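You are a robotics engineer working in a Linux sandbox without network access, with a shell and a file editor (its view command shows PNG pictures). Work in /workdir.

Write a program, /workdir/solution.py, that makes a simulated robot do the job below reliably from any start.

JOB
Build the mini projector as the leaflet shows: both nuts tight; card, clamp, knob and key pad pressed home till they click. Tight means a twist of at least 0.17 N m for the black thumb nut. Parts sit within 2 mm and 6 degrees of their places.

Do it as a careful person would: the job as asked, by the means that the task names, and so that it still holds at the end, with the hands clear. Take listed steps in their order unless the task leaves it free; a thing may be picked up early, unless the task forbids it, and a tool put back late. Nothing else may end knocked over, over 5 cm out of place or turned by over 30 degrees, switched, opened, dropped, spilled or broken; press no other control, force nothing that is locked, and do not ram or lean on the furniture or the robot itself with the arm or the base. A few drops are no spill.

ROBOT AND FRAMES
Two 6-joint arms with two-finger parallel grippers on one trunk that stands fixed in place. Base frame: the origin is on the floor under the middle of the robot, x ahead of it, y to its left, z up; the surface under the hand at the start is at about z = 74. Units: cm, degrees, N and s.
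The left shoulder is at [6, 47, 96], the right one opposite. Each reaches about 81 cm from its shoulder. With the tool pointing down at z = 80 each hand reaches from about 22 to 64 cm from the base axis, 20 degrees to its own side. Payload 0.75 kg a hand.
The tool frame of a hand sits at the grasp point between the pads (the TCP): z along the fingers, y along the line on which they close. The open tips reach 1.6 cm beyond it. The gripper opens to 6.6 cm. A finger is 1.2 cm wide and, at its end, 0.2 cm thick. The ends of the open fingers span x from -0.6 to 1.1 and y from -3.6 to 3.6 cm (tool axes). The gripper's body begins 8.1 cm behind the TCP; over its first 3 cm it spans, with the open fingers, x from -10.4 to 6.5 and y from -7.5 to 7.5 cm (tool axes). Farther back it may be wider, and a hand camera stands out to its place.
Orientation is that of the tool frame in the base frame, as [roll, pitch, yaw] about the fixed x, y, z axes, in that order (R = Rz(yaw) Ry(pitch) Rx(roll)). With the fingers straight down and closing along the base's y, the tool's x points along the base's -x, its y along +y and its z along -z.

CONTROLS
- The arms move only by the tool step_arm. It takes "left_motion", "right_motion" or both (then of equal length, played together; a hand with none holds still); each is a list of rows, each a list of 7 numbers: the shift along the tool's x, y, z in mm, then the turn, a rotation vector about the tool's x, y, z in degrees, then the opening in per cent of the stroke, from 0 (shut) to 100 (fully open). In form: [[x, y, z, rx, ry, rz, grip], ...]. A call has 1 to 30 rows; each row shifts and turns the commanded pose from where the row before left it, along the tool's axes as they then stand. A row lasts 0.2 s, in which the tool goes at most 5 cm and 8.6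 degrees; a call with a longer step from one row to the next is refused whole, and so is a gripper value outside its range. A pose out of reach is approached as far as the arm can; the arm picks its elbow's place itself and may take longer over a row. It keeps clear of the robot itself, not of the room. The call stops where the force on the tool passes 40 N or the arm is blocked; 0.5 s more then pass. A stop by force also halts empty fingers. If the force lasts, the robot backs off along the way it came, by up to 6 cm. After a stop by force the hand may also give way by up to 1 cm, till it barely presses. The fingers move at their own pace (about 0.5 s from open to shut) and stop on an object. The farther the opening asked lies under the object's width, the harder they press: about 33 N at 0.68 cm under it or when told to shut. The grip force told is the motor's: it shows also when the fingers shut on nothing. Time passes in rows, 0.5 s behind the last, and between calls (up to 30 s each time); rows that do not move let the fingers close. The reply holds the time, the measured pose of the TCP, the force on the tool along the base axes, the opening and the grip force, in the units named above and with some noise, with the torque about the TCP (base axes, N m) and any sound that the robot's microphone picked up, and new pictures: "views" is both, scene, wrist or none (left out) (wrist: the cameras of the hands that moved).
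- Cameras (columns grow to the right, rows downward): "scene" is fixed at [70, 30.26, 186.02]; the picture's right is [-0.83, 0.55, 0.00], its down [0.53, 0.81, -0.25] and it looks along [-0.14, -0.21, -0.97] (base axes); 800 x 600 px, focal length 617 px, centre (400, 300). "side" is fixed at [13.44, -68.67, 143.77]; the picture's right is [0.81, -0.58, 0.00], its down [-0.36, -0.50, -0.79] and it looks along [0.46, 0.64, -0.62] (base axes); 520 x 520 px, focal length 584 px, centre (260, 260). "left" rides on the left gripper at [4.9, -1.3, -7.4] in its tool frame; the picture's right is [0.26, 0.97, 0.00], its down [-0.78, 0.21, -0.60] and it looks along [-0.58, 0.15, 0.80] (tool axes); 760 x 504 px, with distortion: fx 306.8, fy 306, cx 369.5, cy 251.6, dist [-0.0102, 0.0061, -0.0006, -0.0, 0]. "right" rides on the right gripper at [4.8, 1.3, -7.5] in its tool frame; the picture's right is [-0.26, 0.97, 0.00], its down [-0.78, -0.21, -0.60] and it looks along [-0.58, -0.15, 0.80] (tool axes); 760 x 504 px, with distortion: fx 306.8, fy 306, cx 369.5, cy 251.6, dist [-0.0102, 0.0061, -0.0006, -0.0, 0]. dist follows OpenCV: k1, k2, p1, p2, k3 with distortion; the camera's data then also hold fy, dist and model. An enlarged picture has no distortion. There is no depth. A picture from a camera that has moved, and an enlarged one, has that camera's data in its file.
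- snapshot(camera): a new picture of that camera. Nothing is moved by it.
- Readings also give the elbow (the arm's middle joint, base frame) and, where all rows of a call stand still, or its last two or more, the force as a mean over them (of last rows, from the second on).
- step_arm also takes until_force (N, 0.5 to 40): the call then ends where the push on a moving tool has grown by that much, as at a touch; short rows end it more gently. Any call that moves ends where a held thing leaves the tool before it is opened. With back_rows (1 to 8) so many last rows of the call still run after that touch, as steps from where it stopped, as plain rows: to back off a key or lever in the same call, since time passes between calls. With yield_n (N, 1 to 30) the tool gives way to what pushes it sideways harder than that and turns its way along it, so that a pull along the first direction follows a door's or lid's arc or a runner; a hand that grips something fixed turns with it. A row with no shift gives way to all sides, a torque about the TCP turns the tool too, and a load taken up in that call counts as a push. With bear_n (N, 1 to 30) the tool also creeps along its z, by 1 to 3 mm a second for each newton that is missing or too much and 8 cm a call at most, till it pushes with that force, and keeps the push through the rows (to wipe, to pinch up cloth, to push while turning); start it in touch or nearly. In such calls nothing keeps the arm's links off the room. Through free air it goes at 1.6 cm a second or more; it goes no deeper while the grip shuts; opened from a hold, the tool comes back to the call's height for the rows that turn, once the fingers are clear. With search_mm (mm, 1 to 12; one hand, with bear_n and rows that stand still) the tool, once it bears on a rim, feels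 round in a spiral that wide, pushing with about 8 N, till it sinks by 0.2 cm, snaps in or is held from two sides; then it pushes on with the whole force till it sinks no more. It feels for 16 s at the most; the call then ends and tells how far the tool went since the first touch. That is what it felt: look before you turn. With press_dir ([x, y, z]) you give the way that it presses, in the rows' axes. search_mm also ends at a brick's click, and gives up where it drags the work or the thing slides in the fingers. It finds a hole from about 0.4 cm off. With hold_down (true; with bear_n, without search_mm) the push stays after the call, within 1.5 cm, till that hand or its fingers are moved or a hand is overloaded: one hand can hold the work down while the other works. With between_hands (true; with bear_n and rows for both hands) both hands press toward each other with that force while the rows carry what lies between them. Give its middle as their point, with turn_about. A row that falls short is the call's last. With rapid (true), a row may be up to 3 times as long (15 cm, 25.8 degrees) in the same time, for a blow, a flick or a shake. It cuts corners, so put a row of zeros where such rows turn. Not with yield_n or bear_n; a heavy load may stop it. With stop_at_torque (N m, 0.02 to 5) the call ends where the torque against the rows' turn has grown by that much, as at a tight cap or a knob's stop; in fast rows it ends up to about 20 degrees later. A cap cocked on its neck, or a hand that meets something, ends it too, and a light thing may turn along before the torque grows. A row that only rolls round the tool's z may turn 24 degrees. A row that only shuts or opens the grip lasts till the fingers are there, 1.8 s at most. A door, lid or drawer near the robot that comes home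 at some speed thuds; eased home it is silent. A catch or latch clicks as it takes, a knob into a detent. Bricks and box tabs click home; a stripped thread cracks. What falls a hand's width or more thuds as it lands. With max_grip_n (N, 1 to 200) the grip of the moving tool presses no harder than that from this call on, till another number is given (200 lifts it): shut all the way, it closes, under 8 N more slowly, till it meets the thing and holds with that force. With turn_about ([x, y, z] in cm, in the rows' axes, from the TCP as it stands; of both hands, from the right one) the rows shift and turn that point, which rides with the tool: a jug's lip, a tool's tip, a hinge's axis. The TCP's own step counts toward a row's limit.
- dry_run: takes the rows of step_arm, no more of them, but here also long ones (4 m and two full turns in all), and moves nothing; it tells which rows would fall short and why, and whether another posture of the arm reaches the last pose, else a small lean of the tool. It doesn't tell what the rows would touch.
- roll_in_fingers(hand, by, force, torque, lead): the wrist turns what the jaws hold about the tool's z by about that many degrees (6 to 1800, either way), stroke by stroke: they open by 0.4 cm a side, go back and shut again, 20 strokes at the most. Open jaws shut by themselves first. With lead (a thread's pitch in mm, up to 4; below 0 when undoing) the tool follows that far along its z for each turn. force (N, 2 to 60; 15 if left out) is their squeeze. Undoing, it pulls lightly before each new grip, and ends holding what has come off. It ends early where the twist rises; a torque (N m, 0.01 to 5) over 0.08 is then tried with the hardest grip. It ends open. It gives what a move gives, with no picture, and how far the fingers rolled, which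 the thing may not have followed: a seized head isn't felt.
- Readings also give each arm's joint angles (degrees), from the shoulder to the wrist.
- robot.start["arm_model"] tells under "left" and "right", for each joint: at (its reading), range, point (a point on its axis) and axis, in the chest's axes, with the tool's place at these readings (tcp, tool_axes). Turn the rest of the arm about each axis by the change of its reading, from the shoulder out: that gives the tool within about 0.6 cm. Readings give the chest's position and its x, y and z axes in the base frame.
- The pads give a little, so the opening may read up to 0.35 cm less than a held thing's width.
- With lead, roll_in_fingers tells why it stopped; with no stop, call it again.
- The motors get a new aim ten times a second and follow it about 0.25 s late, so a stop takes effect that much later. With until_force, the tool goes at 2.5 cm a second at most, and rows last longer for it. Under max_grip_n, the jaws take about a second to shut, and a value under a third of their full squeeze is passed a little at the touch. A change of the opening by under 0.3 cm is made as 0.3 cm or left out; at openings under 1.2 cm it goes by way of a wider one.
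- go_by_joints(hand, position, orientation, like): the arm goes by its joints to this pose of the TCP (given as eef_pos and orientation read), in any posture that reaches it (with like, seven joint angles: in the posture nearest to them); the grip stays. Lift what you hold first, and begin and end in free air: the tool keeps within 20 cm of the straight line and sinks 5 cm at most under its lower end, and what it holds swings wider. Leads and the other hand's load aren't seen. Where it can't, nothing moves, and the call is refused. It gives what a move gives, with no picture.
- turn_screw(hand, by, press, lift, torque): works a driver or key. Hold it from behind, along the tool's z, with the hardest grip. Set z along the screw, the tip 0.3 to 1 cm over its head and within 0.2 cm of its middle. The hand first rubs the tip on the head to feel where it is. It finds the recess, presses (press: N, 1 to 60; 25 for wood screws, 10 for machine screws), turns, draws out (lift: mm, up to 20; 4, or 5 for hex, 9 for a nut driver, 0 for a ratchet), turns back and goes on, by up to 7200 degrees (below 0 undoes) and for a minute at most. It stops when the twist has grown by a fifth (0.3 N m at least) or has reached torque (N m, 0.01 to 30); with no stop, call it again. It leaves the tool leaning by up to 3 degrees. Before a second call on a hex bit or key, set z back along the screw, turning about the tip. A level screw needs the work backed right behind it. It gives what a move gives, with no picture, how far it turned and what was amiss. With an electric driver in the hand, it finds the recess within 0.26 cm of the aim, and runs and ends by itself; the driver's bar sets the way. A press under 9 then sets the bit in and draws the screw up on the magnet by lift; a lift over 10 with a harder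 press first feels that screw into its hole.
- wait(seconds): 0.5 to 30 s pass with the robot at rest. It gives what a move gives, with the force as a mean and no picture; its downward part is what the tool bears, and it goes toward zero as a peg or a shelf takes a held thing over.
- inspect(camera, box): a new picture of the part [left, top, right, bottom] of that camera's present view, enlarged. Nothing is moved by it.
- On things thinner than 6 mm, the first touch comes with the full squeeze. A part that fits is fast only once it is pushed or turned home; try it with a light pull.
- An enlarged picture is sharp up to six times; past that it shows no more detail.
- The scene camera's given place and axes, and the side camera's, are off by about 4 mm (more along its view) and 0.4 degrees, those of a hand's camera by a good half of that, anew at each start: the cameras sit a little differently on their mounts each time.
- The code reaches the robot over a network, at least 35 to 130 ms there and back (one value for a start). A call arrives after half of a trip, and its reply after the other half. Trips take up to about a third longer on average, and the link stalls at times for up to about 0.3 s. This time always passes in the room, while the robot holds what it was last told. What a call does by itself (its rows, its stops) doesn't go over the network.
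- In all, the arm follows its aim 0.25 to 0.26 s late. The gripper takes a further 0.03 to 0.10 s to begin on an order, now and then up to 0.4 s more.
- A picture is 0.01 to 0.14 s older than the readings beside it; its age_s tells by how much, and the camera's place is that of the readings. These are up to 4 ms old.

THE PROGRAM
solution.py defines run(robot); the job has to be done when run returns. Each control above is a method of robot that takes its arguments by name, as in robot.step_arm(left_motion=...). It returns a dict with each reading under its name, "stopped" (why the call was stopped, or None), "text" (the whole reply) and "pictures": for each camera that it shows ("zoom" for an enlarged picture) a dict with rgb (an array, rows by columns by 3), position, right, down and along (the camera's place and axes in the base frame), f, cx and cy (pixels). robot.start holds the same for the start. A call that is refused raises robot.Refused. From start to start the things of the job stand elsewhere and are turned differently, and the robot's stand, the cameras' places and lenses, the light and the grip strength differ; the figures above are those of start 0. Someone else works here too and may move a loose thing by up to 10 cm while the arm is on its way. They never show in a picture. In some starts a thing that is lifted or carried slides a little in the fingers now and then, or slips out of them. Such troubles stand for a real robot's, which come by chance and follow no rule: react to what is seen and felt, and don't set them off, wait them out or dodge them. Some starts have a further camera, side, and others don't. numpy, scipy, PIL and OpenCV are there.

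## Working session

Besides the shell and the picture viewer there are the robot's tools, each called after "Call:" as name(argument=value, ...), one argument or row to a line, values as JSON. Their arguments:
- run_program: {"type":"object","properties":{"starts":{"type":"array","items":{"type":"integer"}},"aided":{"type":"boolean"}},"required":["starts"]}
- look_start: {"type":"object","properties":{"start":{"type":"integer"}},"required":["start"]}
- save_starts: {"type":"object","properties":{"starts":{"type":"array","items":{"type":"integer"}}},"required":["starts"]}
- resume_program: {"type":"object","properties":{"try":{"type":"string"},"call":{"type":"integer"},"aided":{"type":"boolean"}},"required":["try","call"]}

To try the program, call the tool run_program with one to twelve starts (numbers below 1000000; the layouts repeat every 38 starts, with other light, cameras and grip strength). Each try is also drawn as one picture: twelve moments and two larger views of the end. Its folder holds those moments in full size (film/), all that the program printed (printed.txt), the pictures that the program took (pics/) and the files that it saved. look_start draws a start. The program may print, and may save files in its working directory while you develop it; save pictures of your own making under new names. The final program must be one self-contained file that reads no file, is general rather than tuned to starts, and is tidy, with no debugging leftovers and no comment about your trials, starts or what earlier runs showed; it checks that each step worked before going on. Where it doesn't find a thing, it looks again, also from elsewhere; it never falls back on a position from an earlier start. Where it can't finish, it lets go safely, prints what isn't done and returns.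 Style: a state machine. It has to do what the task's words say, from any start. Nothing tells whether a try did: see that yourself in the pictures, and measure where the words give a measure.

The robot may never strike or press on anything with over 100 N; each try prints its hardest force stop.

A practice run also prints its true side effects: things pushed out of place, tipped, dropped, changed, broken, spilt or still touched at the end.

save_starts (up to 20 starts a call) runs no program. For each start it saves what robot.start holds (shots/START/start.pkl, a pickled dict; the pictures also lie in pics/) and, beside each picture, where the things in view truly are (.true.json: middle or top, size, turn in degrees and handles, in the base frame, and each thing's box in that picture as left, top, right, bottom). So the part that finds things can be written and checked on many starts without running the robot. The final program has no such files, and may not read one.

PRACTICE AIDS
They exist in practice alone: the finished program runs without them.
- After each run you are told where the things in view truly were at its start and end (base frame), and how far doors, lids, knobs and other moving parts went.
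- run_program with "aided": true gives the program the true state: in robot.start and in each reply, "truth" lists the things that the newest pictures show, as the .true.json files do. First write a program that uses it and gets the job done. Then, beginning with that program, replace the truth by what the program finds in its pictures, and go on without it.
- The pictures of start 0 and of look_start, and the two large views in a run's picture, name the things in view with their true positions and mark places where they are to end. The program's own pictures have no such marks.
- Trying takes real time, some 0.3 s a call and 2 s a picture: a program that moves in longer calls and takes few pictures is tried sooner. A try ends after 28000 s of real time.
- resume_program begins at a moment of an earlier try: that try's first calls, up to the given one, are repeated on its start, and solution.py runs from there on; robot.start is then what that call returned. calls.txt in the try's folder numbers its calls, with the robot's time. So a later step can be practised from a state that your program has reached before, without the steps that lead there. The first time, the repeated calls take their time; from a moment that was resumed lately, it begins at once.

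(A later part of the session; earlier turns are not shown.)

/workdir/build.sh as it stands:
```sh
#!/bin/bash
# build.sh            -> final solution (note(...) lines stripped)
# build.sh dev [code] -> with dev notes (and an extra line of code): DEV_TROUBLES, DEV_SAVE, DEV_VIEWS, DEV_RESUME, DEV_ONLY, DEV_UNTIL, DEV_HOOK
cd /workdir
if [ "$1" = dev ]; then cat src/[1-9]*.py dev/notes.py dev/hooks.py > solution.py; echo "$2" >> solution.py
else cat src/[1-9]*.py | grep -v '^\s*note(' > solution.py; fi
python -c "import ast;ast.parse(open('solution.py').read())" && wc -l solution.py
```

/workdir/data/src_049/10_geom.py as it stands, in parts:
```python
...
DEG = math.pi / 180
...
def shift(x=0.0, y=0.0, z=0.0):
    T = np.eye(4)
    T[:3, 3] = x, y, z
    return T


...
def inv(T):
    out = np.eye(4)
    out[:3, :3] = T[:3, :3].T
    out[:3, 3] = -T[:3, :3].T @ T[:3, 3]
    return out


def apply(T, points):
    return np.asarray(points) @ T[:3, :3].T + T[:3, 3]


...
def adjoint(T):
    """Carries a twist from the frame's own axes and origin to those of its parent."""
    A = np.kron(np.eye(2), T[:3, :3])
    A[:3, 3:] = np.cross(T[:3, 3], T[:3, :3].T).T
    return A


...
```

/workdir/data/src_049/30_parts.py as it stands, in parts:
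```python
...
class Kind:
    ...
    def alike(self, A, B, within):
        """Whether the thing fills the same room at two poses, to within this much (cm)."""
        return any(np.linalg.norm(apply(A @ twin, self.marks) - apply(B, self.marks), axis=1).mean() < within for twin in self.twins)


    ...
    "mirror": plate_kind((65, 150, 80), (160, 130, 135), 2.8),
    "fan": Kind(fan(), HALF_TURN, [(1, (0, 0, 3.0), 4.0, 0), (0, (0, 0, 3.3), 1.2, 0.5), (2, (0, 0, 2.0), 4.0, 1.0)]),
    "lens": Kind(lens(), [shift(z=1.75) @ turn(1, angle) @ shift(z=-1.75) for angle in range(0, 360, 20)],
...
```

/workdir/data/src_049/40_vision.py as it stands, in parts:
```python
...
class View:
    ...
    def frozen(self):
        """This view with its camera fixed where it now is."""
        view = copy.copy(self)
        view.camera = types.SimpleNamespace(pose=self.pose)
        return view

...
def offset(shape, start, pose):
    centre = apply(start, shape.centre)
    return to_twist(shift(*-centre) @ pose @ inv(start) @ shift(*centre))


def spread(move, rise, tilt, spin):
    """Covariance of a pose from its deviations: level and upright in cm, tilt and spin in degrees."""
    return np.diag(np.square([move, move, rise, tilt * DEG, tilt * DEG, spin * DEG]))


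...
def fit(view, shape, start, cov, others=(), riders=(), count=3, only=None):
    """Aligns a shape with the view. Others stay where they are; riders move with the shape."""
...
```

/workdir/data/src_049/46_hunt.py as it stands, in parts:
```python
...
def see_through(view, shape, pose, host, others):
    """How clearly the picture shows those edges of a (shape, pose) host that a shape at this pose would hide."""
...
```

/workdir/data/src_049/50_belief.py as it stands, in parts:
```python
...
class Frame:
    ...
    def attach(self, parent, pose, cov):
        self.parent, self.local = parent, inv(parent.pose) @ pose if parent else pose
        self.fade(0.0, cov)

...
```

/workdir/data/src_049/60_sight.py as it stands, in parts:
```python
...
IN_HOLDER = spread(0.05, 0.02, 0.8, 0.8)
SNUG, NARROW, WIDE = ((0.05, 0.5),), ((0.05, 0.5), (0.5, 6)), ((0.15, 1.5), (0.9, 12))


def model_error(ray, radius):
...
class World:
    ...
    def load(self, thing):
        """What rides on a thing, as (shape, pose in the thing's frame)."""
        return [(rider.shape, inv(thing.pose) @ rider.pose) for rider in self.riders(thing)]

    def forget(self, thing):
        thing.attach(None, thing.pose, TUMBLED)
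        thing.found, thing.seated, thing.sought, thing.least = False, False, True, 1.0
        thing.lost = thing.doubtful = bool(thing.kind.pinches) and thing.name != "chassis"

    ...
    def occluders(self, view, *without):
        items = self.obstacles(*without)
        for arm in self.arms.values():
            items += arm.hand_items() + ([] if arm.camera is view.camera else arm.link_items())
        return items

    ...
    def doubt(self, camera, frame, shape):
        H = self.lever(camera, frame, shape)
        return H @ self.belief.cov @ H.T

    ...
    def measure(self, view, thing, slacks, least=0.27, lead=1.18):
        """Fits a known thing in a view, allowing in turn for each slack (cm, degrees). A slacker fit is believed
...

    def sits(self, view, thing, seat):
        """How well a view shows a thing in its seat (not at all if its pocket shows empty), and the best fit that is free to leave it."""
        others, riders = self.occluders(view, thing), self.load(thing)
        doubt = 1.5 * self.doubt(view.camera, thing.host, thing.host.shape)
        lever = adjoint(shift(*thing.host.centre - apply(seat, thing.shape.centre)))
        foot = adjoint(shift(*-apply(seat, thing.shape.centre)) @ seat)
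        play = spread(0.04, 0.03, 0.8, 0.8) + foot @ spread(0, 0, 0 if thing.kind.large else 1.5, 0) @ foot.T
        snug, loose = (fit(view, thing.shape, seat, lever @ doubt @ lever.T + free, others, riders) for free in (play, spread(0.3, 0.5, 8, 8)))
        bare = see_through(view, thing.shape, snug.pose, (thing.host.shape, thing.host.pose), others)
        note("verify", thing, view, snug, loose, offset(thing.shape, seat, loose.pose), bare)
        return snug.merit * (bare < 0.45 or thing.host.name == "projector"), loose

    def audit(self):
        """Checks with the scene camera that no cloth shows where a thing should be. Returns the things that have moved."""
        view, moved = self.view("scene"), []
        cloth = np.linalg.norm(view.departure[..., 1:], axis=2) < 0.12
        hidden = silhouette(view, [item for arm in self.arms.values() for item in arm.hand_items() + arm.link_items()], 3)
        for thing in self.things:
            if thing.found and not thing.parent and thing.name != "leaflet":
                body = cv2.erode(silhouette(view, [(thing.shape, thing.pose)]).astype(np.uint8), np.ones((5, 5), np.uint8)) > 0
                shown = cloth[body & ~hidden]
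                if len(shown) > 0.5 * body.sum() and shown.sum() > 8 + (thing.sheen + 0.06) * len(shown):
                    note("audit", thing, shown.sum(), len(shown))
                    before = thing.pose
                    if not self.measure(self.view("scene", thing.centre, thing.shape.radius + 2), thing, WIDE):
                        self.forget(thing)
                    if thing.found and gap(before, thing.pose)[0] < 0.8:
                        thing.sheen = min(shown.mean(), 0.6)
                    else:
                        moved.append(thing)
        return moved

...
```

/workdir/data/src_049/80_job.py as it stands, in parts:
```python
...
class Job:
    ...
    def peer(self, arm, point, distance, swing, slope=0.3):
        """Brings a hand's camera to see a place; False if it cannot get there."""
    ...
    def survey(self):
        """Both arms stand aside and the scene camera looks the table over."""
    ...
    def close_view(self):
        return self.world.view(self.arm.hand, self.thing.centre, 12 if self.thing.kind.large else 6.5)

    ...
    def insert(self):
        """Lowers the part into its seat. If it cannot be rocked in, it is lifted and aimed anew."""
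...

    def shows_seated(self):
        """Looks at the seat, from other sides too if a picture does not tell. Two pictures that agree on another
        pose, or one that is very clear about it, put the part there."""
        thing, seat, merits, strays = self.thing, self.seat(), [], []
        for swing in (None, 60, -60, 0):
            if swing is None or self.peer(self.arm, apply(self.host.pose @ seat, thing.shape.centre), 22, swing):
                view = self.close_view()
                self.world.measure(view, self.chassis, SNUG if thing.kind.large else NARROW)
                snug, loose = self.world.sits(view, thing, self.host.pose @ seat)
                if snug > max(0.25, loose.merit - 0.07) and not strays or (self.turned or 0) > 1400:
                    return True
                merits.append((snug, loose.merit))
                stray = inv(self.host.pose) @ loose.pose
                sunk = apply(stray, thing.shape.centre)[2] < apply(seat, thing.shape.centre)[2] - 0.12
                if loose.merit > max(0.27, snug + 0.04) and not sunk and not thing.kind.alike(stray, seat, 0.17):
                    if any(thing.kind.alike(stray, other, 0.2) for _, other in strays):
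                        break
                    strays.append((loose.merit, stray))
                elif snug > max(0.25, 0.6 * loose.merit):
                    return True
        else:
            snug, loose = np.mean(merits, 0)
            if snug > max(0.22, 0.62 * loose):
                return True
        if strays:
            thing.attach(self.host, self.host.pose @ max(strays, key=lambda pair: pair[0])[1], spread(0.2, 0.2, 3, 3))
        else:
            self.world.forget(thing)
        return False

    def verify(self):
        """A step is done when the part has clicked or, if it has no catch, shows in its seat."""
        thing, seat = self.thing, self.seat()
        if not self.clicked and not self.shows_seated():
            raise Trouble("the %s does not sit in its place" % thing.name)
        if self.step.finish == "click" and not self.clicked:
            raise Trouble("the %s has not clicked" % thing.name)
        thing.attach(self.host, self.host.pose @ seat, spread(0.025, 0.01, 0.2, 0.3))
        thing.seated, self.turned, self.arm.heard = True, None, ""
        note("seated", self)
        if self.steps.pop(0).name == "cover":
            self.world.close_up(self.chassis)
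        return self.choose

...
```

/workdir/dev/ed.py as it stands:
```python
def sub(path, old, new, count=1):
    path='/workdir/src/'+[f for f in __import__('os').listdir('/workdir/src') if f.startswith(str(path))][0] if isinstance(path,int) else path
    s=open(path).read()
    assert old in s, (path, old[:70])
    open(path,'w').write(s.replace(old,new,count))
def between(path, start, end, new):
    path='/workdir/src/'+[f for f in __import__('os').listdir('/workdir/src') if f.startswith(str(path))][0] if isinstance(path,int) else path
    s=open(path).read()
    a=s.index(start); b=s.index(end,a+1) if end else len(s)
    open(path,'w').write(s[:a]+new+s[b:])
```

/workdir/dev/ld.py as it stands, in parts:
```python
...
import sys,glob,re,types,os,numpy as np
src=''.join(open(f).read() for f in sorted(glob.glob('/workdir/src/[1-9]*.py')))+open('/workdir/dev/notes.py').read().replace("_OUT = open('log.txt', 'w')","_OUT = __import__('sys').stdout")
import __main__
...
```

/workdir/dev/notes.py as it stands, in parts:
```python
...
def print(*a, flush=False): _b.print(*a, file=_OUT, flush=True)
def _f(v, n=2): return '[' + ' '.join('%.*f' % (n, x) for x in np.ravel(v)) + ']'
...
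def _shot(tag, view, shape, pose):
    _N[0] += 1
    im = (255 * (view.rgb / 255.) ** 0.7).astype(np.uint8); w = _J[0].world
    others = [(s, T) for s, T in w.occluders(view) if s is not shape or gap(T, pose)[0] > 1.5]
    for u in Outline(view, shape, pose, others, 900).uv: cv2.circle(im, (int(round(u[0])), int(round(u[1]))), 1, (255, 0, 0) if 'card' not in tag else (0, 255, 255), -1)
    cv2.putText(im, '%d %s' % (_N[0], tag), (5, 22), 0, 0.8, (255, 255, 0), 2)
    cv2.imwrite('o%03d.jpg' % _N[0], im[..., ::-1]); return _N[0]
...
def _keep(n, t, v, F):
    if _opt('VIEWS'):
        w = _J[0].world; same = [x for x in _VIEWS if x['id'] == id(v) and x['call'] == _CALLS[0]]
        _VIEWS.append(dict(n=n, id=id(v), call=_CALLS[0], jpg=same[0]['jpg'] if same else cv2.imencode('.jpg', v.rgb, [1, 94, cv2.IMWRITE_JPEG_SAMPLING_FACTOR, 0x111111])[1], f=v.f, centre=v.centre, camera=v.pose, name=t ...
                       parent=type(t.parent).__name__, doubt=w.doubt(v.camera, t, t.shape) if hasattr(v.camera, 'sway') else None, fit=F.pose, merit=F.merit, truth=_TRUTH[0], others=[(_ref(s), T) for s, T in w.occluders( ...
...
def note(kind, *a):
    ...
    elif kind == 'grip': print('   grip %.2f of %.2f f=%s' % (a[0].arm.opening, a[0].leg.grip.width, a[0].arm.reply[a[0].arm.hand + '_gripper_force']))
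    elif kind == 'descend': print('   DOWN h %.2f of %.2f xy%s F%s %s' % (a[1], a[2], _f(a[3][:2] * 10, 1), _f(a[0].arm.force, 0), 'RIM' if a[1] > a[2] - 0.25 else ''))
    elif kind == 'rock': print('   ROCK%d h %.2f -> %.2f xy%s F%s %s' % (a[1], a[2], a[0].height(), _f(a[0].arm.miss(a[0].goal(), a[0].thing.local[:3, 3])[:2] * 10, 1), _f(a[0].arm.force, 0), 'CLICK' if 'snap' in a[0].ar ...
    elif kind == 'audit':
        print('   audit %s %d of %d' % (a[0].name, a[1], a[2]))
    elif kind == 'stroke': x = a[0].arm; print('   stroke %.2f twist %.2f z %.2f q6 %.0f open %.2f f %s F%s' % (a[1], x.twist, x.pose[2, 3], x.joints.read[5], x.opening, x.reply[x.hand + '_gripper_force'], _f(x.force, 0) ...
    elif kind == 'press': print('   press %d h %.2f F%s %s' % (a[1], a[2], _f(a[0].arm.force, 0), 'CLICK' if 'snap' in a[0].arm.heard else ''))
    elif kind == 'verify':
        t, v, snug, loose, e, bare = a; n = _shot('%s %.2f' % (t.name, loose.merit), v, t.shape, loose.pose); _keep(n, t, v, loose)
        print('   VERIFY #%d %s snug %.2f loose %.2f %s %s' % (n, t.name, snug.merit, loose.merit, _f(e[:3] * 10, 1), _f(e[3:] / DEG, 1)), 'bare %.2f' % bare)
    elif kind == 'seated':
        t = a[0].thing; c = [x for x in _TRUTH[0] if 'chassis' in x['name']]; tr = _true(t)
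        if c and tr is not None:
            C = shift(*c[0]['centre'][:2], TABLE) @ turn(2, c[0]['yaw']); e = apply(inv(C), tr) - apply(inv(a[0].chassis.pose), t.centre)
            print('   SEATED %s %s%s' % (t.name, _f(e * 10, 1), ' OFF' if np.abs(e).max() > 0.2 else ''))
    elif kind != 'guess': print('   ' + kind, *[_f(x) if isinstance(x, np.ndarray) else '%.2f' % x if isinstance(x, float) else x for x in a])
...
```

```bash
cd /workdir/dev; export OMP_NUM_THREADS=1 OPENBLAS_NUM_THREADS=1; cat ed.py; grep -n "^class Fit" -A 10 ../src/*.py; grep -n "def frozen" -A 6 ../src/40_vision.py; tail -5 ../src/60_sight.py; python - <<'E'
from ed import *
between(60,'    def sits(self','    def audit(self','')
open('../src/60_sight.py','a').write('''

class SeatCheck:
    """Weighs over several views whether a part is in its seat or at some rival pose near it, both in its host's frame."""

    def __init__(self, world, thing, seat):
        self.world, self.thing, self.seat = world, thing, seat
        self.looks, self.merits, self.empty, self.rivals = [], [], [], []

    def fitted(self, look, local, free):
        (view, others, host, doubt), thing = look, self.thing
        lever = adjoint(shift(*apply(host, thing.host.shape.centre) - apply(host @ local, thing.shape.centre)))
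        found = fit(view, thing.shape, host @ local, lever @ doubt @ lever.T + free, others, self.world.load(thing))
        found.pose = inv(host) @ found.pose
        return found

    def followed(self, rival):
        """A rival improved in each look in turn, with its mean merit in them all."""
        for look in self.looks:
            tried = self.fitted(look, rival.pose, 1.5 * rival.cov + spread(0.05, 0.05, 1, 1))
            rival = rival if tried.cov is None else tried
        rival.merit = np.mean([self.fitted(look, rival.pose, PLAY).merit for look in self.looks])
        return rival

    def apart(self, rival, distance):
        """Whether a fit is this far from the seat, without being deeper than the part can go."""
        sunk = apply(rival.pose - self.seat, self.thing.shape.centre)[2] < -0.12
        return rival.cov is not None and not sunk and not self.thing.kind.alike(rival.pose, self.seat, distance)

    def add(self, view):
        thing, host, seat = self.thing, self.thing.host, self.thing.host.pose @ self.seat
        others = self.world.occluders(view, thing)
        look = (view.frozen(), others, host.pose, 1.5 * self.world.doubt(view.camera, host, host.shape))
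        foot = adjoint(shift(*-apply(seat, thing.shape.centre)) @ seat)
        snug = self.fitted(look, self.seat, PLAY + foot @ spread(0, 0, 0 if thing.kind.large else 1.5, 0) @ foot.T)
        bare = host.name != "projector" and see_through(view, thing.shape, host.pose @ snug.pose, (host.shape, host.pose), others)
        self.looks.append(look)
        self.merits.append(snug.merit)
        self.empty.append(bare > 0.45)
        loose = [self.fitted(look, self.seat, spread(0.3, 0.5, tilt, 8)) for tilt in (8, 16)]
        rivals = [self.followed(rival) for rival in self.rivals + loose if self.apart(rival, 0.12)]
        self.rivals = sorted((rival for rival in rivals if self.apart(rival, 0.17)), key=lambda rival: -rival.merit)[:3]
        note("verify", self, view, snug, loose[0], bare)

    @property
    def lead(self):
        """By how much the best rival beats the seat."""
        return self.rivals[0].merit - np.mean(self.merits) if self.rivals else 0.0

    def passes(self, margin):
        return self.lead < margin and np.where(self.empty, 0, self.merits).mean() > 0.23
''')
sub(60,'''((0.15, 1.5), (0.9, 12))
''','''((0.15, 1.5), (0.9, 12))
PLAY = spread(0.04, 0.03, 0.8, 0.8)
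''')
between(80,'    def shows_seated(self','    def verify(self','''    def shows_seated(self):
        """Looks at the seat from two sides, and from more while another pose fits the pictures better.
        If that pose stays ahead, the part is taken to be there. A nut that has run all the way down is on its stud."""
        thing, check = self.thing, SeatCheck(self.world, self.thing, self.seat())
        for swing in (None, 60, -60, 0):
            if swing is None or self.peer(self.arm, apply(self.host.pose @ check.seat, thing.shape.centre), 22, swing):
                view = self.close_view()
                self.world.measure(view, self.chassis, SNUG if thing.kind.large else NARROW)
                if (self.turned or 0) > 1400:
                    return True
                check.add(view)
                if len(check.looks) > 1 and (check.passes(0.0175 * len(check.looks)) or check.lead > 0.2):
                    break
        if check.passes(0.07):
            return True
        if check.rivals and check.rivals[0].merit > 0.27:
            thing.attach(self.host, self.host.pose @ check.rivals[0].pose, spread(0.2, 0.2, 3, 3))
        else:
            self.world.forget(thing)
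        return False

''')
s=open('notes.py').read()
a=s.index("        t, v, snug, loose, e, bare = a;"); b=s.index("    elif kind == 'seated':")
s=s[:a]+'''        c, v, snug, loose, bare = a; t = c.thing; best = copy.copy(c.rivals[0] if c.rivals else snug); H = t.host.pose; best.pose = H @ best.pose
        e = offset(t.shape, H @ c.seat, best.pose); n = _shot('%s %.2f' % (t.name, best.merit), v, t.shape, best.pose); _keep(n, t, v, best)
        print('   VERIFY #%d %s snug %.2f loose %.2f lead %+.3f %s %s' % (n, t.name, snug.merit, loose.merit, c.lead, _f(e[:3] * 10, 1), _f(e[3:] / DEG, 1)), 'bare %.2f' % bare)
'''+s[b:]
open('notes.py','w').write(s)
E
grep -n "def apply" -A 4 ../src/10_geom.py; grep -n "offset(" ../src/*.py | head; grep -n "def peer" -A 3 ../src/80_job.py | head -3; cat hooks.py | head -40; ls ../runs/050_start220/s*.pkl
```

```text
def sub(path, old, new, count=1):
    path='/workdir/src/'+[f for f in __import__('os').listdir('/workdir/src') if f.startswith(str(path))][0] if isinstance(path,int) else path
    s=open(path).read()
    assert old in s, (path, old[:70])
    open(path,'w').write(s.replace(old,new,count))
def between(path, start, end, new):
    path='/workdir/src/'+[f for f in __import__('os').listdir('/workdir/src') if f.startswith(str(path))][0] if isinstance(path,int) else path
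    s=open(path).read()
    a=s.index(start); b=s.index(end,a+1) if end else len(s)
    open(path,'w').write(s[:a]+new+s[b:])
../src/40_vision.py:251:class Fit:
../src/40_vision.py-252-    """A fitted pose with its covariance, the prior it began from, and a merit: about the share of edges found."""
../src/40_vision.py-253-
../src/40_vision.py-254-    def __init__(self, pose, cov=None, start=None, prior=None, merit=0.0):
../src/40_vision.py-255-        self.pose, self.cov, self.start, self.prior, self.merit = pose, cov, start, prior, merit
../src/40_vision.py-256-
../src/40_vision.py-257-
../src/40_vision.py-258-def edge_matches(edges, reach):
../src/40_vision.py-259-    """Candidate places along each edge's normal and how strongly the picture supports them."""
../src/40_vision.py-260-    pitch = max(0.5, reach / 12)
../src/40_vision.py-261-    steps = np.arange(-reach, reach + 0.01, pitch)
38:    def frozen(self):
39-        """This view with its camera fixed where it now is."""
40-        view = copy.copy(self)
41-        view.camera = types.SimpleNamespace(pose=self.pose)
42-        return view
43-
44-    def shrunk(self, factor):
        rivals = [pair for pair in rivals if pair[0] > 0.13 and self.credible(view, thing, pair[1].pose)]
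        note("rivals", thing, view, rivals)
        if rivals:
            self.put(thing, rivals[0][1])
        return rivals
44:def apply(T, points):
45-    return np.asarray(points) @ T[:3, :3].T + T[:3, 3]
46-
47-
48-def from_twist(v):
../src/40_vision.py:199:def offset(shape, start, pose):
../src/40_vision.py:279:        drift, delta = offset(shape, start, pose), np.zeros(6)
../src/40_vision.py:290:    drift = offset(shape, start, pose)
../src/60_sight.py:138:        seen = offset(shape, frame.pose, found.start) + noise @ posterior @ offset(shape, found.start, found.pose)
130:    def peer(self, arm, point, distance, swing, slope=0.3):
131-        """Brings a hand's camera to see a place; False if it cannot get there."""
132-        pose = self.viewpoint(arm, point, distance, swing, slope)

def drop_hook(names, patience=7, share=1.0):
    def hook(job):
        rng = np.random.default_rng(int(job.robot.start['left_eef_pos'][0] * 100)); S = dict(armed=False, done=set(), since=0, left=len(job.steps))
        play0, carry0, choose0 = Arm.play, Job.carry, Job.choose
        def play(arm, rows, **o):
            if S['armed']:
                S['armed'] = False; rows = rows[:30]; k = int(rng.integers(0, max(1, len(rows) - 1)))
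                rows = [list(r) for r in rows[:k + 2]]
                for r in rows[k:]: r[6] = min(100, r[6] + 45)
                play0(arm, rows); print('   DROPPED %s row %d at %s' % (job.thing.name, k, _f(job.thing.centre, 0)))
                arm.aim, arm.adrift = forward(arm.hand, arm.joints.read), True
                job.world.forget(job.thing); arm.grip = min(6.6, arm.grip + 2.5)
                raise Trouble('the held thing left the tool (test)')
            return play0(arm, rows, **o)
        def carry(j):
            if j.step and j.thing.name in names and len(j.steps) not in S['done']:
                S['done'].add(len(j.steps)); S['armed'] = rng.random() < share
            return carry0(j)
        def choose(j):
            if S['left'] != len(j.steps): S['left'], S['since'] = len(j.steps), j.troubles
            if j.steps and j.troubles - S['since'] > patience and not j.holding:
                name = j.steps.pop(0).name; print('GAVE UP ' + name); j.turned = None
                if name == 'board': j.steps = [s for s in j.steps if s.name != 'card']
                if name == 'cover': j.steps = []
                lost = [t for t in j.world.things if t.name == name and not t.seated]
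                t = min(lost, key=lambda t: t.known); t.seated, t.doubtful, t.sought = True, False, False
                S['left'], S['since'] = len(j.steps), j.troubles
            return choose0(j)
        Arm.play, Job.carry, Job.choose = play, carry, choose
    return hook
SMALL = ('board', 'speaker', 'card', 'funnel', 'lamp', 'orange plate', 'white plate', 'blue plate', 'fan', 'mirror', 'lens', 'clamp', 'nut', 'keypad', 'knob')
../runs/050_start220/s104.pkl
../runs/050_start220/s126.pkl
../runs/050_start220/s150.pkl
../runs/050_start220/s172.pkl
../runs/050_start220/s197.pkl
../runs/050_start220/s20.pkl
../runs/050_start220/s220.pkl
../runs/050_start220/s243.pkl
../runs/050_start220/s266.pkl
../runs/050_start220/s27.pkl
../runs/050_start220/s290.pkl
../runs/050_start220/s31.pkl
../runs/050_start220/s325.pkl
../runs/050_start220/s348.pkl
../runs/050_start220/s370.pkl
../runs/050_start220/s393.pkl
../runs/050_start220/s40.pkl
../runs/050_start220/s413.pkl
../runs/050_start220/s438.pkl
../runs/050_start220/s472.pkl
../runs/050_start220/s487.pkl
../runs/050_start220/s491.pkl
../runs/050_start220/s509.pkl
../runs/050_start220/s513.pkl
../runs/050_start220/s57.pkl
../runs/050_start220/s599.pkl
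../runs/050_start220/s617.pkl
../runs/050_start220/s704.pkl
../runs/050_start220/s729.pkl
../runs/050_start220/s752.pkl
../runs/050_start220/s79.pkl
```

```bash
cd /workdir; cat >> dev/hooks.py <<'E'
def reverify(job):
    job.steps.insert(0, job.step); job.thing.seated = False
    job.survey = lambda: (job.__dict__.pop('survey'), job.verify)[1]; job.survey.__name__ = 'resumed'
E
./build.sh dev "DEV_TROUBLES=12; DEV_SAVE=1; DEV_VIEWS=1; DEV_RESUME='050_start220/s325.pkl'; DEV_HOOK=reverify; DEV_UNTIL='clamp'"
```

```text
3078 solution.py
```

Call:
resume_program(
  try="050_start220",
  call=325,
  aided=true,
)

```text
start 220: the program ran to its end; ended at 827 s after 119 calls; force stops 0; side effects: none; picture: runs/051_start220/film.png
truly, at the start (base frame, cm): projector chassis middle [43.4, -0.3, 77.5], turned -92.0 degrees; finned lamp block middle [52.4, 14.0, 76.2], turned 89.0 degrees; reflector funnel middle [31.1, -0.3, 76.2], turned 137.0 degrees; grooved lens plate middle [50.5, 35.2, 76.8], turned -79.0 degrees; orange heat filter middle [52.0, 27.3, 76.8], turned -79.0 degrees; blue picture panel middle [49.8, 39.1, 76.8], turned -79.0 degrees; grooved lens plate middle [52.7, 23.4, 76.8], turned -79.0 degrees; green framed mirror middle [51.3, 31.3, 76.8], turned -79.0 degrees; cooling fan middle [61.5, 7.1, 76.0], turned 50.0 degrees; green main board middle [62.0, 26.0, 75.0], turned -70.0 degrees; speaker middle [67.9, 34.8, 75.1], turned 151.0 degrees; projector lens middle [57.3, -4.7, 75.8], turned -85.0 degrees; white projector cover middle [54.9, -23.4, 77.4], turned -95.0 degrees; red driver card middle [32.3, 15.7, 75.8], turned -52.0 degrees; yellow lens clamp middle [55.4, 4.5, 74.6], turned 40.0 degrees; black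 thumb nut middle [37.8, -25.6, 74.6], turned 148.0 degrees
truly, at the end (base frame, cm): projector chassis middle [31.4, 0.4, 77.5], turned -93.0 degrees; finned lamp block middle [34.3, 7.9, 77.0], turned -93.0 degrees; reflector funnel middle [34.1, 5.0, 77.0], turned -93.0 degrees; grooved lens plate middle [33.9, 2.7, 77.0], turned -93.0 degrees; orange heat filter middle [33.9, 1.3, 77.0], turned -93.0 degrees; blue picture panel middle [33.8, -0.1, 77.0], turned -93.0 degrees; grooved lens plate middle [33.7, -1.6, 77.0], turned -93.0 degrees; green framed mirror middle [33.5, -5.5, 77.0], turned 132.0 degrees; cooling fan middle [28.5, 7.2, 76.8], turned 87.0 degrees; green main board middle [28.1, 3.5, 76.3], turned -93.0 degrees; speaker middle [27.9, -0.7, 75.9], turned 87.0 degrees; projector lens middle [26.4, -5.2, 77.4], turned -93.0 degrees; white projector cover middle [54.9, -23.4, 77.4], turned -95.0 degrees; red driver card middle [29.2, 3.8, 76.8], turned 86.0 degrees; yellow lens clamp middle [55.4, 4.5, 74.6], turned 40.0 degrees; black thumb nut middle [37.8, -25.6, 74.6], turned 148.0 degrees
```

```bash
cd /workdir; grep -v "servo\|  see #\|^CHOOSE\|^LIFT\|^RELEASE\|^GRASP\|^APPROACH\|^CARRY" runs/051_start220/log.txt | cut -c1-150 | head -60
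```

```text
RESUMED t=585 cpu=0 c325
VERIFY t=585 cpu=0 c325
   VERIFY #2 fan snug 0.25 loose 0.38 lead +0.153 [-1.0 -1.6 1.4] [-0.1 24.1 -0.9] bare 0.04
   VERIFY #4 fan snug 0.16 loose 0.43 lead +0.189 [-0.6 -0.3 3.2] [0.2 22.9 -0.6] bare 0.04
   VERIFY #6 fan snug 0.25 loose 0.41 lead +0.170 [-1.7 -0.8 4.9] [-0.3 20.7 -0.4] bare 0.11
   VERIFY #8 fan snug 0.26 loose 0.36 lead +0.162 [-1.3 -1.1 3.7] [-0.3 22.1 -1.0] bare 0.04
verify: the fan does not sit in its place
RECOVER t=604 cpu=12 c332
   plan fan left w1.2 lean10->(28,7)12
   grip 1.11 of 1.20 f=26.6
INSERT t=635 cpu=13 c347
   DOWN h 1.24 of 1.20 xy[0.0 -1.8] F[-2 4 8] RIM
   ROCK0 h 1.24 -> 1.18 xy[-0.2 -0.7] F[0 1 8] 
   ROCK1 h 1.18 -> 1.09 xy[-1.9 -0.8] F[0 1 8] 
   ROCK2 h 1.09 -> 0.98 xy[-2.2 -0.8] F[1 -2 14] 
   DOWN h 1.00 of 1.20 xy[0.3 -1.3] F[-2 2 6] RIM
   ROCK0 h 1.00 -> 0.97 xy[-0.2 -0.3] F[-2 0 11] 
   ROCK1 h 0.97 -> 0.95 xy[-0.2 -0.0] F[-0 -1 14] 
   ROCK2 h 0.95 -> -0.19 xy[0.6 -2.3] F[0 -4 3] 
   TRUTH c365 speaker [28.3 -1.3 75.9] -> [28.0 -0.9 75.9] tilt 0 yaw 87.0
VERIFY t=675 cpu=15 c368
   TRUTH c369 cooling fan [28.5 6.6 77.4] -> [28.5 7.1 76.8] tilt 0 yaw 87.0
   VERIFY #22 fan snug 0.49 loose 0.52 lead +0.000 [-0.5 0.4 -0.2] [1.2 -1.8 0.5] bare 0.05
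   VERIFY #24 fan snug 0.32 loose 0.17 lead +0.004 [-2.5 -0.1 14.6] [-0.6 -19.2 -0.2] bare 0.04
   SEATED fan [-0.3 -0.5 0.0]
   plan mirror left w5.6 lean12->(33,-6)12
   grip 5.49 of 5.60 f=26.3
INSERT t=699 cpu=18 c382
   DOWN h 1.25 of 1.60 xy[0.1 0.4] F[0 -1 0] 
   ROCK0 h 1.25 -> 0.55 xy[0.4 -0.7] F[2 -3 0] 
   ROCK0 h 0.55 -> 0.00 xy[1.8 -1.1] F[1 -1 3] 
VERIFY t=717 cpu=19 c393
   TRUTH c394 green framed mirror [51.2 31.4 76.8] -> [33.5 -5.5 77.0] tilt 0 yaw 132.0
   VERIFY #35 mirror snug 0.60 loose 0.61 lead +0.000 [-0.6 0.3 0.4] [0.0 0.1 0.0] bare 0.09
   VERIFY #37 mirror snug 0.43 loose 0.44 lead +0.000 [-0.3 0.2 0.2] [0.7 -0.4 0.2] bare 0.01
   SEATED mirror [-0.2 0.1 0.0]
   plan lens right w3.5 lean25->(32,-32)25 + right w3.0 lean0->(26,-5)0
   turns lens [0.48 0.01 0.09 0.02]
   grip 3.43 of 3.52 f=27.8
SET_DOWN t=766 cpu=23 c413
   plan lens right w3.0 lean0->(26,-5)0
   TRUTH c421 projector lens [57.3 -4.7 75.8] -> [31.9 -32.0 75.8] tilt 0 yaw 30.0
   turns lens [0.50 0.04 0.11 0.01]
   grip 2.84 of 3.00 f=32.7
INSERT t=801 cpu=24 c430
   DOWN h 0.69 of 0.80 xy[-1.1 -0.1] F[-1 -2 10] RIM
   ROCK0 h 0.69 -> 0.24 xy[0.7 1.3] F[2 1 3] 
   ROCK0 h 0.24 -> -0.05 xy[0.7 0.6] F[1 1 6] 
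VERIFY t=820 cpu=25 c441
   TRUTH c442 projector lens [31.9 -32.0 75.8] -> [26.4 -5.2 77.4] tilt 0 yaw -93.0
   VERIFY #49 lens snug 0.46 loose 0.46 lead +0.000 [-0.4 -0.5 -0.2] [0.6 -0.0 0.6] bare 0.18
   VERIFY #51 lens snug 0.32 loose 0.38 lead +0.000 [-1.1 -0.2 -1.7] [0.1 0.8 0.1] bare 0.17
   SEATED lens [0.5 -0.1 0.2]
dev stop
```

```bash
cd /workdir; python - <<'E'
import sys; sys.path.insert(0,'dev')
from ed import *
sub(30,'(0, (0, 0, 3.3), 1.2, 0.5)','(0, (0, 0, 3.3), 1.2, 1.0)')
E
grep -n -B3 -A1 "has been moved" runs/050_start224/log.txt | grep -v "^--\|RECOVER\|servo" | cut -c1-140 | head -48; echo; grep -n -B7 -A3 "passed\|force on" runs/050_start222/log.txt | cut -c1-170 | head -30
```

```text
36-   see #6 clamp 0.52 d=[-6.2 0.6 -3.1] [-0.6 -0.0 -0.1] err [-14 7 -3]
37-   audit chassis 925 of 6464
38-   see #7 chassis 0.66 d=[-14.5 -21.9 -5.7] [-0.1 0.3 0.0] err [-13 1 -5]
39:approach: the chassis has been moved
57-   see #14 board 0.52 d=[-12.0 -12.1 -5.7] [-0.0 -0.1 0.2] err [-4 -4 -6]
58-   audit lens 82 of 418
59-   see #15 lens 0.40 d=[7.7 -13.8 -1.3] [0.5 0.2 -1.0] err [-5 -1 -1]
60:approach: the board has been moved
65-   see #16 board 0.61 d=[8.7 8.3 0.5] [-0.0 0.5 -0.1] err [7 7 0]
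66-   audit board 32 of 291
67-   see #17 board 0.45 d=[-9.8 -10.1 -4.3] [0.1 -0.1 0.1] err [-3 -4 -4]
68:approach: the board has been moved
73-   see #18 board 0.55 d=[7.9 7.2 0.3] [0.1 0.2 -0.1] err [7 6 0]
74-   audit board 33 of 309
75-   see #19 board 0.46 d=[-9.5 -9.4 -4.9] [0.1 -0.1 0.2] err [-3 -4 -5]
76:approach: the board has been moved
98-   see #23 clamp 0.57 d=[-0.7 1.0 -1.1] [0.4 -0.4 0.1] err [-1 1 -1]
99-   audit board 100 of 464
100-   see #24 board 0.40 d=[-9.0 -12.0 -6.5] [0.0 -0.0 -0.3] err [-3 -8 -7]
101:approach: the board has been moved
123-   see #28 chassis 0.69 d=[3.1 -1.0 0.4] [-0.1 -0.0 0.1] err [7 5 1]
124-   audit clamp 14 of 89
125-   see #29 clamp 0.63 d=[-5.6 -11.4 -6.8] [-0.2 -0.5 0.5] err [1 -8 -7]
126:approach: the clamp has been moved
149-   see #34 board 0.67 d=[6.3 10.2 -1.4] [-0.2 0.2 0.6] err [7 5 -2]
150-   audit board 75 of 353
151-   see #35 board 0.46 d=[-6.9 -12.2 -4.8] [-0.1 -0.1 -0.4] err [0 -8 -5]
152:approach: the board has been moved
157-   see #36 board 0.62 d=[5.9 9.9 -1.6] [-0.1 0.3 0.3] err [7 4 -2]
158-   audit board 82 of 376
159-   see #37 board 0.45 d=[-6.8 -11.2 -3.9] [0.1 -0.1 -0.4] err [0 -8 -4]
160:approach: the board has been moved
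534-   see #164 clamp 0.79 d=[0.0 0.9 -1.9] [-0.1 0.2 0.3] err [6 3 -2]
535-   audit clamp 27 of 174
536-   see #165 clamp 0.62 d=[-4.6 -10.6 -8.6] [-0.6 -0.0 -0.7] err [1 -8 -9]
537:approach: the clamp has been moved

718-   see #223 projector 0.62 d=[-0.4 0.1 -0.4] [0.2 -0.0 0.3] 
719-   see #224 knob 0.57 d=[-0.1 -0.6 -0.7] [-2.2 1.0 -2.1] 
720-   servo [0.1 0.8 1.7] [-0.1 1.4 0.4] [-2.3 -1.1 -5.3]
721-   press 14 h 0.23 F[5 8 20] 
722-   press 20 h 0.23 F[4 6 24] 
723-   press 25 h 0.23 F[6 9 29] 
724-   press 29 h 0.25 F[8 13 35] 
725:   TEXT c705 heard: snap | stopped in row 2 (right hand): the force on the tool passed its limit at 42 N (the readings are from after the stop); the commanded pose is
726-   press 33 h 0.25 F[-1 -2 0] CLICK
727-VERIFY t=1176 cpu=112 c708
728-CHOOSE t=1176 cpu=112 c708
```

```bash
cd /workdir; sed -n 1,56p runs/050_start224/log.txt | cut -c1-130 | grep -v "servo"; sed -n 10,45p src/60_sight.py; sed -n 122,143p src/60_sight.py; cat src/50_belief.py
```

```text
SURVEY t=0 cpu=0 c0
   enter leaflet 0.30 [62.6 5.8] 3
   enter cover 0.54 [46.2 -31.2] 93
   enter rack 0.52 [43.8 30.7] -105
   enter chassis 0.51 [48.7 7.0] 24
   enter cradle 0.68 [39.9 -15.7] 90
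   enter stand 0.63 [26.7 20.0] 88
   enter lamp 0.61 [56.5 45.8] 114
   enter clamp 0.60 [27.1 1.1] 57
   enter keypad 0.59 [27.9 -8.6] 89
   enter knob 0.50 [28.2 -34.5] -3
   enter funnel 0.47 [55.0 36.9] -39
   enter board 0.44 [31.1 12.2] 77
   enter speaker 0.44 [27.6 29.1] 23
   enter nut 0.42 [34.7 -8.5] 4
   enter nut 0.39 [35.0 -44.2] 18
   enter fan 0.33 [30.2 41.5] 111
   enter lens 0.32 [45.8 -10.4] -163
CHOOSE t=6 cpu=45 c39
EXAMINE t=6 cpu=45 c39
CALIBRATE t=6 cpu=45 c39
   fingers 0.59 [0.12 0.04 -0.43]
   see #1 cover 0.58 d=[15.4 -22.6 2.0] [-3.3 -2.6 1.5] err [8 -10 2]
   fingers 0.62 [0.01 0.00 -0.02]
   see #2 cover 0.55 d=[-0.7 -0.9 -1.0] [-0.5 0.6 -0.0] err [-10 10 -1]
   fingers 0.66 [-0.00 0.01 -0.01]
   see #3 cover 0.64 d=[1.1 -0.1 -0.8] [-0.1 -0.0 -0.1] err [-7 12 -0]
CHOOSE t=66 cpu=46 c45
EXAMINE t=66 cpu=46 c45
   RIVALS #4 lens r0:0.53 r0:0.22 [46.0 -9.1 75.4] | tilt 1 true 0 [47.2, -10.3, 75.8]
   RIVALS #5 lens r0:0.45 r0:0.20 [45.9 -9.0 75.3] | tilt 3 true 0 [47.2, -10.3, 75.8]
CHOOSE t=79 cpu=54 c49
   bench 46.5 -> 5.7
   plan clamp right w4.8 lean0->(32,-22)0
APPROACH t=79 cpu=55 c49
   see #6 clamp 0.52 d=[-6.2 0.6 -3.1] [-0.6 -0.0 -0.1] err [-14 7 -3]
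   audit chassis 925 of 6464
   see #7 chassis 0.66 d=[-14.5 -21.9 -5.7] [-0.1 0.3 0.0] err [-13 1 -5]
approach: the chassis has been moved
RECOVER t=87 cpu=56 c53
CHOOSE t=90 cpu=56 c55
   plan board left w2.0 lean0->(52,24)0
CALIBRATE t=100 cpu=56 c57
   fingers 0.59 [0.06 -0.27 0.10]
   see #8 rack 0.55 d=[-4.3 -19.3 2.3] [-2.6 1.9 0.8] 
   see #9 chassis 0.49 d=[4.1 8.5 -2.8] [-0.1 1.2 0.0] err [-4 11 -2]
   fingers 0.57 [-0.01 0.01 0.01]
   see #10 rack 0.49 d=[-1.2 -0.1 -0.9] [0.0 0.2 -0.1] 
   see #11 chassis 0.52 d=[0.8 1.1 0.6] [-0.3 0.2 -0.4] err [-1 11 1]
   fingers 0.68 [-0.00 0.01 -0.01]
   see #12 rack 0.58 d=[1.5 -0.2 0.9] [0.2 0.2 -0.2] 
CHOOSE t=115 cpu=57 c64
   plan board left w2.0 lean0->(52,24)0
APPROACH t=115 cpu=57 c64
   see #13 board 0.65 d=[9.6 8.7 0.7] [0.1 0.1 -0.2] err [8 9 1]
   audit board 53 of 291


def model_error(ray, radius):
    """The covariance that blur and small faults of a model leave in a pose, for a thing of this size at this ray."""
    blur = 0.008 + 0.0006 * np.linalg.norm(ray)
    cov = np.diag(np.square([blur] * 3 + [0.08 * DEG + blur / radius] * 3))
    cov[:3, :3] += np.outer(ray, ray) * (blur / radius) ** 2
    cov[3:, 3:] += (np.eye(3) - np.outer(unit(ray), unit(ray))) * (1.5 * blur / radius) ** 2
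    return cov


class Thing(Frame):
    def __init__(self, belief, name):
        super().__init__(belief, None, np.eye(4), np.zeros((6, 6)))
        self.become(name)
        self.found = self.seated = self.sought = self.doubtful = self.lost = False
        self.grip, self.moves, self.shunned, self.sheen, self.least = None, 0, [], 0.0, 1.0

    def become(self, name):
        self.name, self.kind, self.shape = name, KINDS[name], KINDS[name].shape

    @property
    def host(self):
        return self.parent if isinstance(self.parent, Thing) else None

    @property
    def held(self):
        return self.parent is not None and not self.host

    @property
    def known(self):
        return self.found and (not self.host or self.host.known)

    @property
    def centre(self):
        return apply(self.pose, self.shape.centre)
        return View(reply["pictures"]["zoom"], camera, self.cloths[eye])

    # -- measuring known things

    def lever(self, camera, frame, shape):
        """How the error terms move a shape, about its centre, as the camera sees it."""
        return adjoint(shift(*-apply(frame.pose, shape.centre))) @ (frame.sway() - camera.sway())

    def doubt(self, camera, frame, shape):
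        H = self.lever(camera, frame, shape)
        return H @ self.belief.cov @ H.T

    def absorb(self, camera, frame, shape, found):
        """Feeds what a fit adds to its prior into the filter. A thing that has clearly moved is loosened first."""
        posterior = np.linalg.inv(found.cov)
        noise = np.linalg.inv(posterior - 0.999 * np.linalg.inv(found.prior))
        seen = offset(shape, frame.pose, found.start) + noise @ posterior @ offset(shape, found.start, found.pose)
        noise = noise + model_error(apply(frame.pose, shape.centre) - camera.pose[:3, 3], shape.radius)
        if isinstance(frame, Thing) and seen @ np.linalg.solve(self.doubt(camera, frame, shape) + noise, seen) > 30:
            frame.loosen(spread(0.5, 0.5, 5, 5) if frame.parent else spread(0.5, 0.01, 0.05, 5))
        self.belief.update(self.lever(camera, frame, shape), seen, noise)



# ---------------------------------------------------------------- one Kalman filter for arms, cameras and things

class Belief:
    """The joint uncertainty of all frames, six error terms each."""

    def __init__(self):
        self.frames, self.cov = [], np.zeros((0, 0))

    def enrol(self, frame):
        self.frames.append(frame)
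        self.cov = np.pad(self.cov, (0, 6))
        return slice(len(self.cov) - 6, len(self.cov))

    def update(self, H, innovation, noise):
        gain = np.linalg.solve(H @ self.cov @ H.T + noise, H @ self.cov).T
        self.cov -= gain @ H @ self.cov
        self.cov = (self.cov + self.cov.T) / 2
        change = gain @ innovation
        for frame in self.frames:
            frame.correct(change[frame.slot])


class Frame:
    """A pose relative to a parent frame. Its errors are a shift and a turn in the parent's axes."""

    def __init__(self, belief, parent, local, cov):
        self.belief, self.parent, self.local = belief, parent, local
        self.slot = belief.enrol(self)
        self.loosen(cov)

    @property
    def pose(self):
        return self.parent.pose @ self.local if self.parent else self.local

    def attach(self, parent, pose, cov):
        self.parent, self.local = parent, inv(parent.pose) @ pose if parent else pose
        self.fade(0.0, cov)

    def loosen(self, cov):
        self.belief.cov[self.slot, self.slot] += cov

    def fade(self, keep, cov):
        self.belief.cov[self.slot] *= keep
        self.belief.cov[:, self.slot] *= keep
        self.loosen((1 - keep ** 2) * cov)

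    def correct(self, change):
        origin = self.local[:3, 3]
        self.local = shift(*origin) @ from_twist(change) @ shift(*-origin) @ self.local

    def sway(self):
        """The twist about the base origin that each error term gives this frame."""
        H = self.parent.sway() if self.parent else np.zeros((6, len(self.belief.cov)))
        H[:, self.slot] += adjoint((self.parent.pose if self.parent else np.eye(4)) @ shift(*self.local[:3, 3]))
        return H

    def rides_on(self, other):
        return self.parent is not None and (self.parent is other or self.parent.rides_on(other))


class Joints(Frame):
    """An arm's tool as its joints place it. Its errors are the offsets of the joint readings."""

    BENDING = np.array([0.0, 0.0, 0.05, 0.35, 0.4, 0.0])

    def __init__(self, belief, hand):
        super().__init__(belief, None, np.eye(4), np.diag(np.square(np.array([0.9, 0.6, 0.7, 1.6, 1.0, 1.4]) * DEG)))
        self.hand, self.offsets, self.read, self.bend = hand, np.zeros(6), np.zeros(6), np.zeros(6)

    def take(self, read):
        self.read, self.bend = read, self.BENDING * gravity_torques(self.hand, read)
        self.correct(np.zeros(6))

    def correct(self, change):
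        self.offsets = self.offsets + change / DEG
        self.local = forward(self.hand, self.read + self.offsets + self.bend)

    def sway(self):
        H = np.zeros((6, len(self.belief.cov)))
        H[:, self.slot] = adjoint(shift(*self.local[:3, 3])) @ jacobian(self.hand, self.read + self.offsets)
        return H
```

```bash
cd /workdir/dev; export OMP_NUM_THREADS=1 OPENBLAS_NUM_THREADS=1; cat ld.py | head -20; sed -n 46,81p ../src/60_sight.py; grep -n "def enter" -A 22 ../src/60_sight.py; grep -n "def discover" -A 32 ../src/60_sight.py; ls ../runs/050_start224/*.pkl | tr '\n' ' ' | sed 's/..\/runs\/050_start224\///g'
```

```text
# load a saved job state: job=state('031_start18', call=None)
import sys,glob,re,types,os,numpy as np
src=''.join(open(f).read() for f in sorted(glob.glob('/workdir/src/[1-9]*.py')))+open('/workdir/dev/notes.py').read().replace("_OUT = open('log.txt', 'w')","_OUT = __import__('sys').stdout")
import __main__
exec(compile(src,'solution','exec'),__main__.__dict__)
G=__main__.__dict__
def state(run,call=None):
    fs=sorted(glob.glob('/workdir/runs/%s/s*.pkl'%run),key=lambda f:int(re.findall(r's(\d+)\.pkl',f)[0]))
    f=[x for x in fs if call is None or int(re.findall(r's(\d+)\.pkl',x)[0])<=call][-1]
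    proxy=G['_Proxy'](types.SimpleNamespace(start={},Refused=KeyError))
    job,proxy.start,c=G['_load'](f,proxy); G['_J'][0]=job; print('state',c)
    for t in job.world.things: t.__dict__.setdefault('doubtful',False); t.__dict__.setdefault('lost',False); t.__dict__.setdefault('least',1.0)
    job.world.__dict__.setdefault('phantoms',[])
    for v in proxy.start['pictures'].values(): v['rgb']=np.zeros(v['shape'],np.uint8)
    return job


class World:
    """The things on the table, and the looks that find them and keep the arms' calibration."""

    def __init__(self, robot):
        self.robot, self.belief = robot, Belief()
        self.arms = {hand: Arm(robot, self.belief, hand) for hand in HANDS}
        self.cameras = {hand: arm.camera for hand, arm in self.arms.items()}
        self.cameras["scene"] = Frame(self.belief, None, camera_pose(robot.start["pictures"]["scene"]), spread(0.4, 0.8, 0.4, 0.4))
        self.cloths = {eye: View(robot.start["pictures"][eye], camera).cloth for eye, camera in self.cameras.items()}
        self.things = [Thing(self.belief, name) for name in list(KINDS) + list(PAIRS) if name != "projector"]
        self.table, self.reserved, self.phantoms = np.zeros((0, 2), np.float32), [], []
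        for holder in self.things:
            for name, site in holder.kind.sites:
                thing = next(t for t in self.missing() if t.name == name)
                thing.attach(holder, site, IN_HOLDER)
                thing.found = True

    def named(self, name):
        return next(thing for thing in self.things if thing.name == name)

    def missing(self):
        return [thing for thing in self.things if not thing.found]

    def riders(self, frame):
        return [thing for thing in self.things if thing.found and thing.rides_on(frame)]

    def load(self, thing):
        """What rides on a thing, as (shape, pose in the thing's frame)."""
        return [(rider.shape, inv(thing.pose) @ rider.pose) for rider in self.riders(thing)]

    def forget(self, thing):
        thing.attach(None, thing.pose, TUMBLED)
        thing.found, thing.seated, thing.sought, thing.least = False, False, True, 1.0
        thing.lost = thing.doubtful = bool(thing.kind.pinches) and thing.name != "chassis"
285:    def enter(self, thing, camera, found):
286-        self.lay(thing, found.pose)
287-        self.absorb(camera, thing, thing.shape, found)
288-
289-    def inland(self, view, point):
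290-        """How far a place is inside the cloth's edge."""
291-        return cv2.pointPolygonTest(cv2.convexHull(np.vstack([self.table, view.table]).astype(np.float32)), point[:2].tolist(), True)
292-
293-    def credible(self, view, thing, pose):
294-        """A part has to lie over the cloth within reach, not behind the leaflet, and not where the scene camera
295-        has taken something else for it."""
296-        centre, leaflet = apply(pose, thing.shape.centre), self.named("leaflet")
297-        depth, side, _ = apply(inv(leaflet.pose), centre)
298-        mistaken = any(name == thing.name and np.linalg.norm(centre[:2] - place) < 1.5 for name, place in self.phantoms)
299-        return (self.inland(view, centre) > -0.5 and not (leaflet.found and depth > 1 and abs(side) < 25)
300-                and min(np.linalg.norm((centre - shoulder)[:2]) for shoulder in SHOULDER.values()) < 82
301-                and not (mistaken and np.linalg.norm(view.pose[:3, 3] - centre) > 60))
302-
303-    def discover(self, eye):
304-        """Looks for the missing things among what a camera shows on the table."""
305-        view = self.view(eye)
306-        if eye == "scene" and not len(self.table):
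307-            self.table = view.table
303:    def discover(self, eye):
304-        """Looks for the missing things among what a camera shows on the table."""
305-        view = self.view(eye)
306-        if eye == "scene" and not len(self.table):
307-            self.table = view.table
308-        for least, wanted in ((150, lambda t: t.name == "leaflet"), (40, lambda t: t.kind.large),
309-                              (1.2, lambda t: not t.kind.large), (1.2, lambda t: not t.kind.large)):
310-            names = list(dict.fromkeys(t.name for t in self.missing() if wanted(t)))
311-            guesses = []
312-            for uv, radius in self.blobs(view, least) if names else []:
313-                place = view.on_plane(uv, TABLE + 1.5)
314-                if least > 100:
315-                    guesses += self.guesses(view, place, radius, names)
316-                elif radius < 9 or least > 10:
317-                    guesses += self.guesses(self.view(eye, place, radius + 4), place, radius, names)
318-            guesses.sort(key=lambda guess: -guess[0] * np.clip(0.65 + 0.1 * self.inland(view, guess[2].pose[:3, 3]), 0.6, 1))
319-            for merit, name, found, contents in guesses:
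320-                thing = next((t for t in self.missing() if t.name == name), None)
321-                if (thing and merit > 0.2 and (thing.kind.large or self.credible(view, thing, found.pose))
322-                        and clearance(thing.shape, found.pose, self.obstacles()[1:]) > -0.3):
323-                    note("enter", name, view, found, merit)
324-                    self.enter(thing, view.camera, found)
325-                    for absent in [] if contents else self.riders(thing):
326-                        self.forget(absent)
327-
328-    # -- finding parts that have fallen
329-
330-    def glimpse(self, view, thing):
331-        """A frozen view and what it shows besides this thing, once the other things in it have been measured."""
332-        for other in self.things:
333-            if other.found and not other.parent and other is not thing and other.name != "leaflet":
334-                if view.inside(view.project(apply(other.pose, other.shape.wire))).mean() > (0.25 if other.kind.large else 0.9):
335-                    self.measure(view, other, NARROW)
log.pkl s103.pkl s112.pkl s133.pkl s140.pkl s159.pkl s165.pkl s171.pkl s195.pkl s220.pkl s242.pkl s264.pkl s286.pkl s308.pkl s330.pkl s352.pkl s375.pkl s39.pkl s398.pkl s421.pkl s447.pkl s45.pkl s466.pkl s473.pkl s49.pkl s497.pkl s511.pkl s516.pkl s520.pkl s547.pkl s55.pkl s564.pkl s584.pkl s64.pkl s669.pkl s675.pkl s691.pkl s71.pkl s777.pkl s78.pkl s812.pkl s84.pkl s847.pkl views.pkl 
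```

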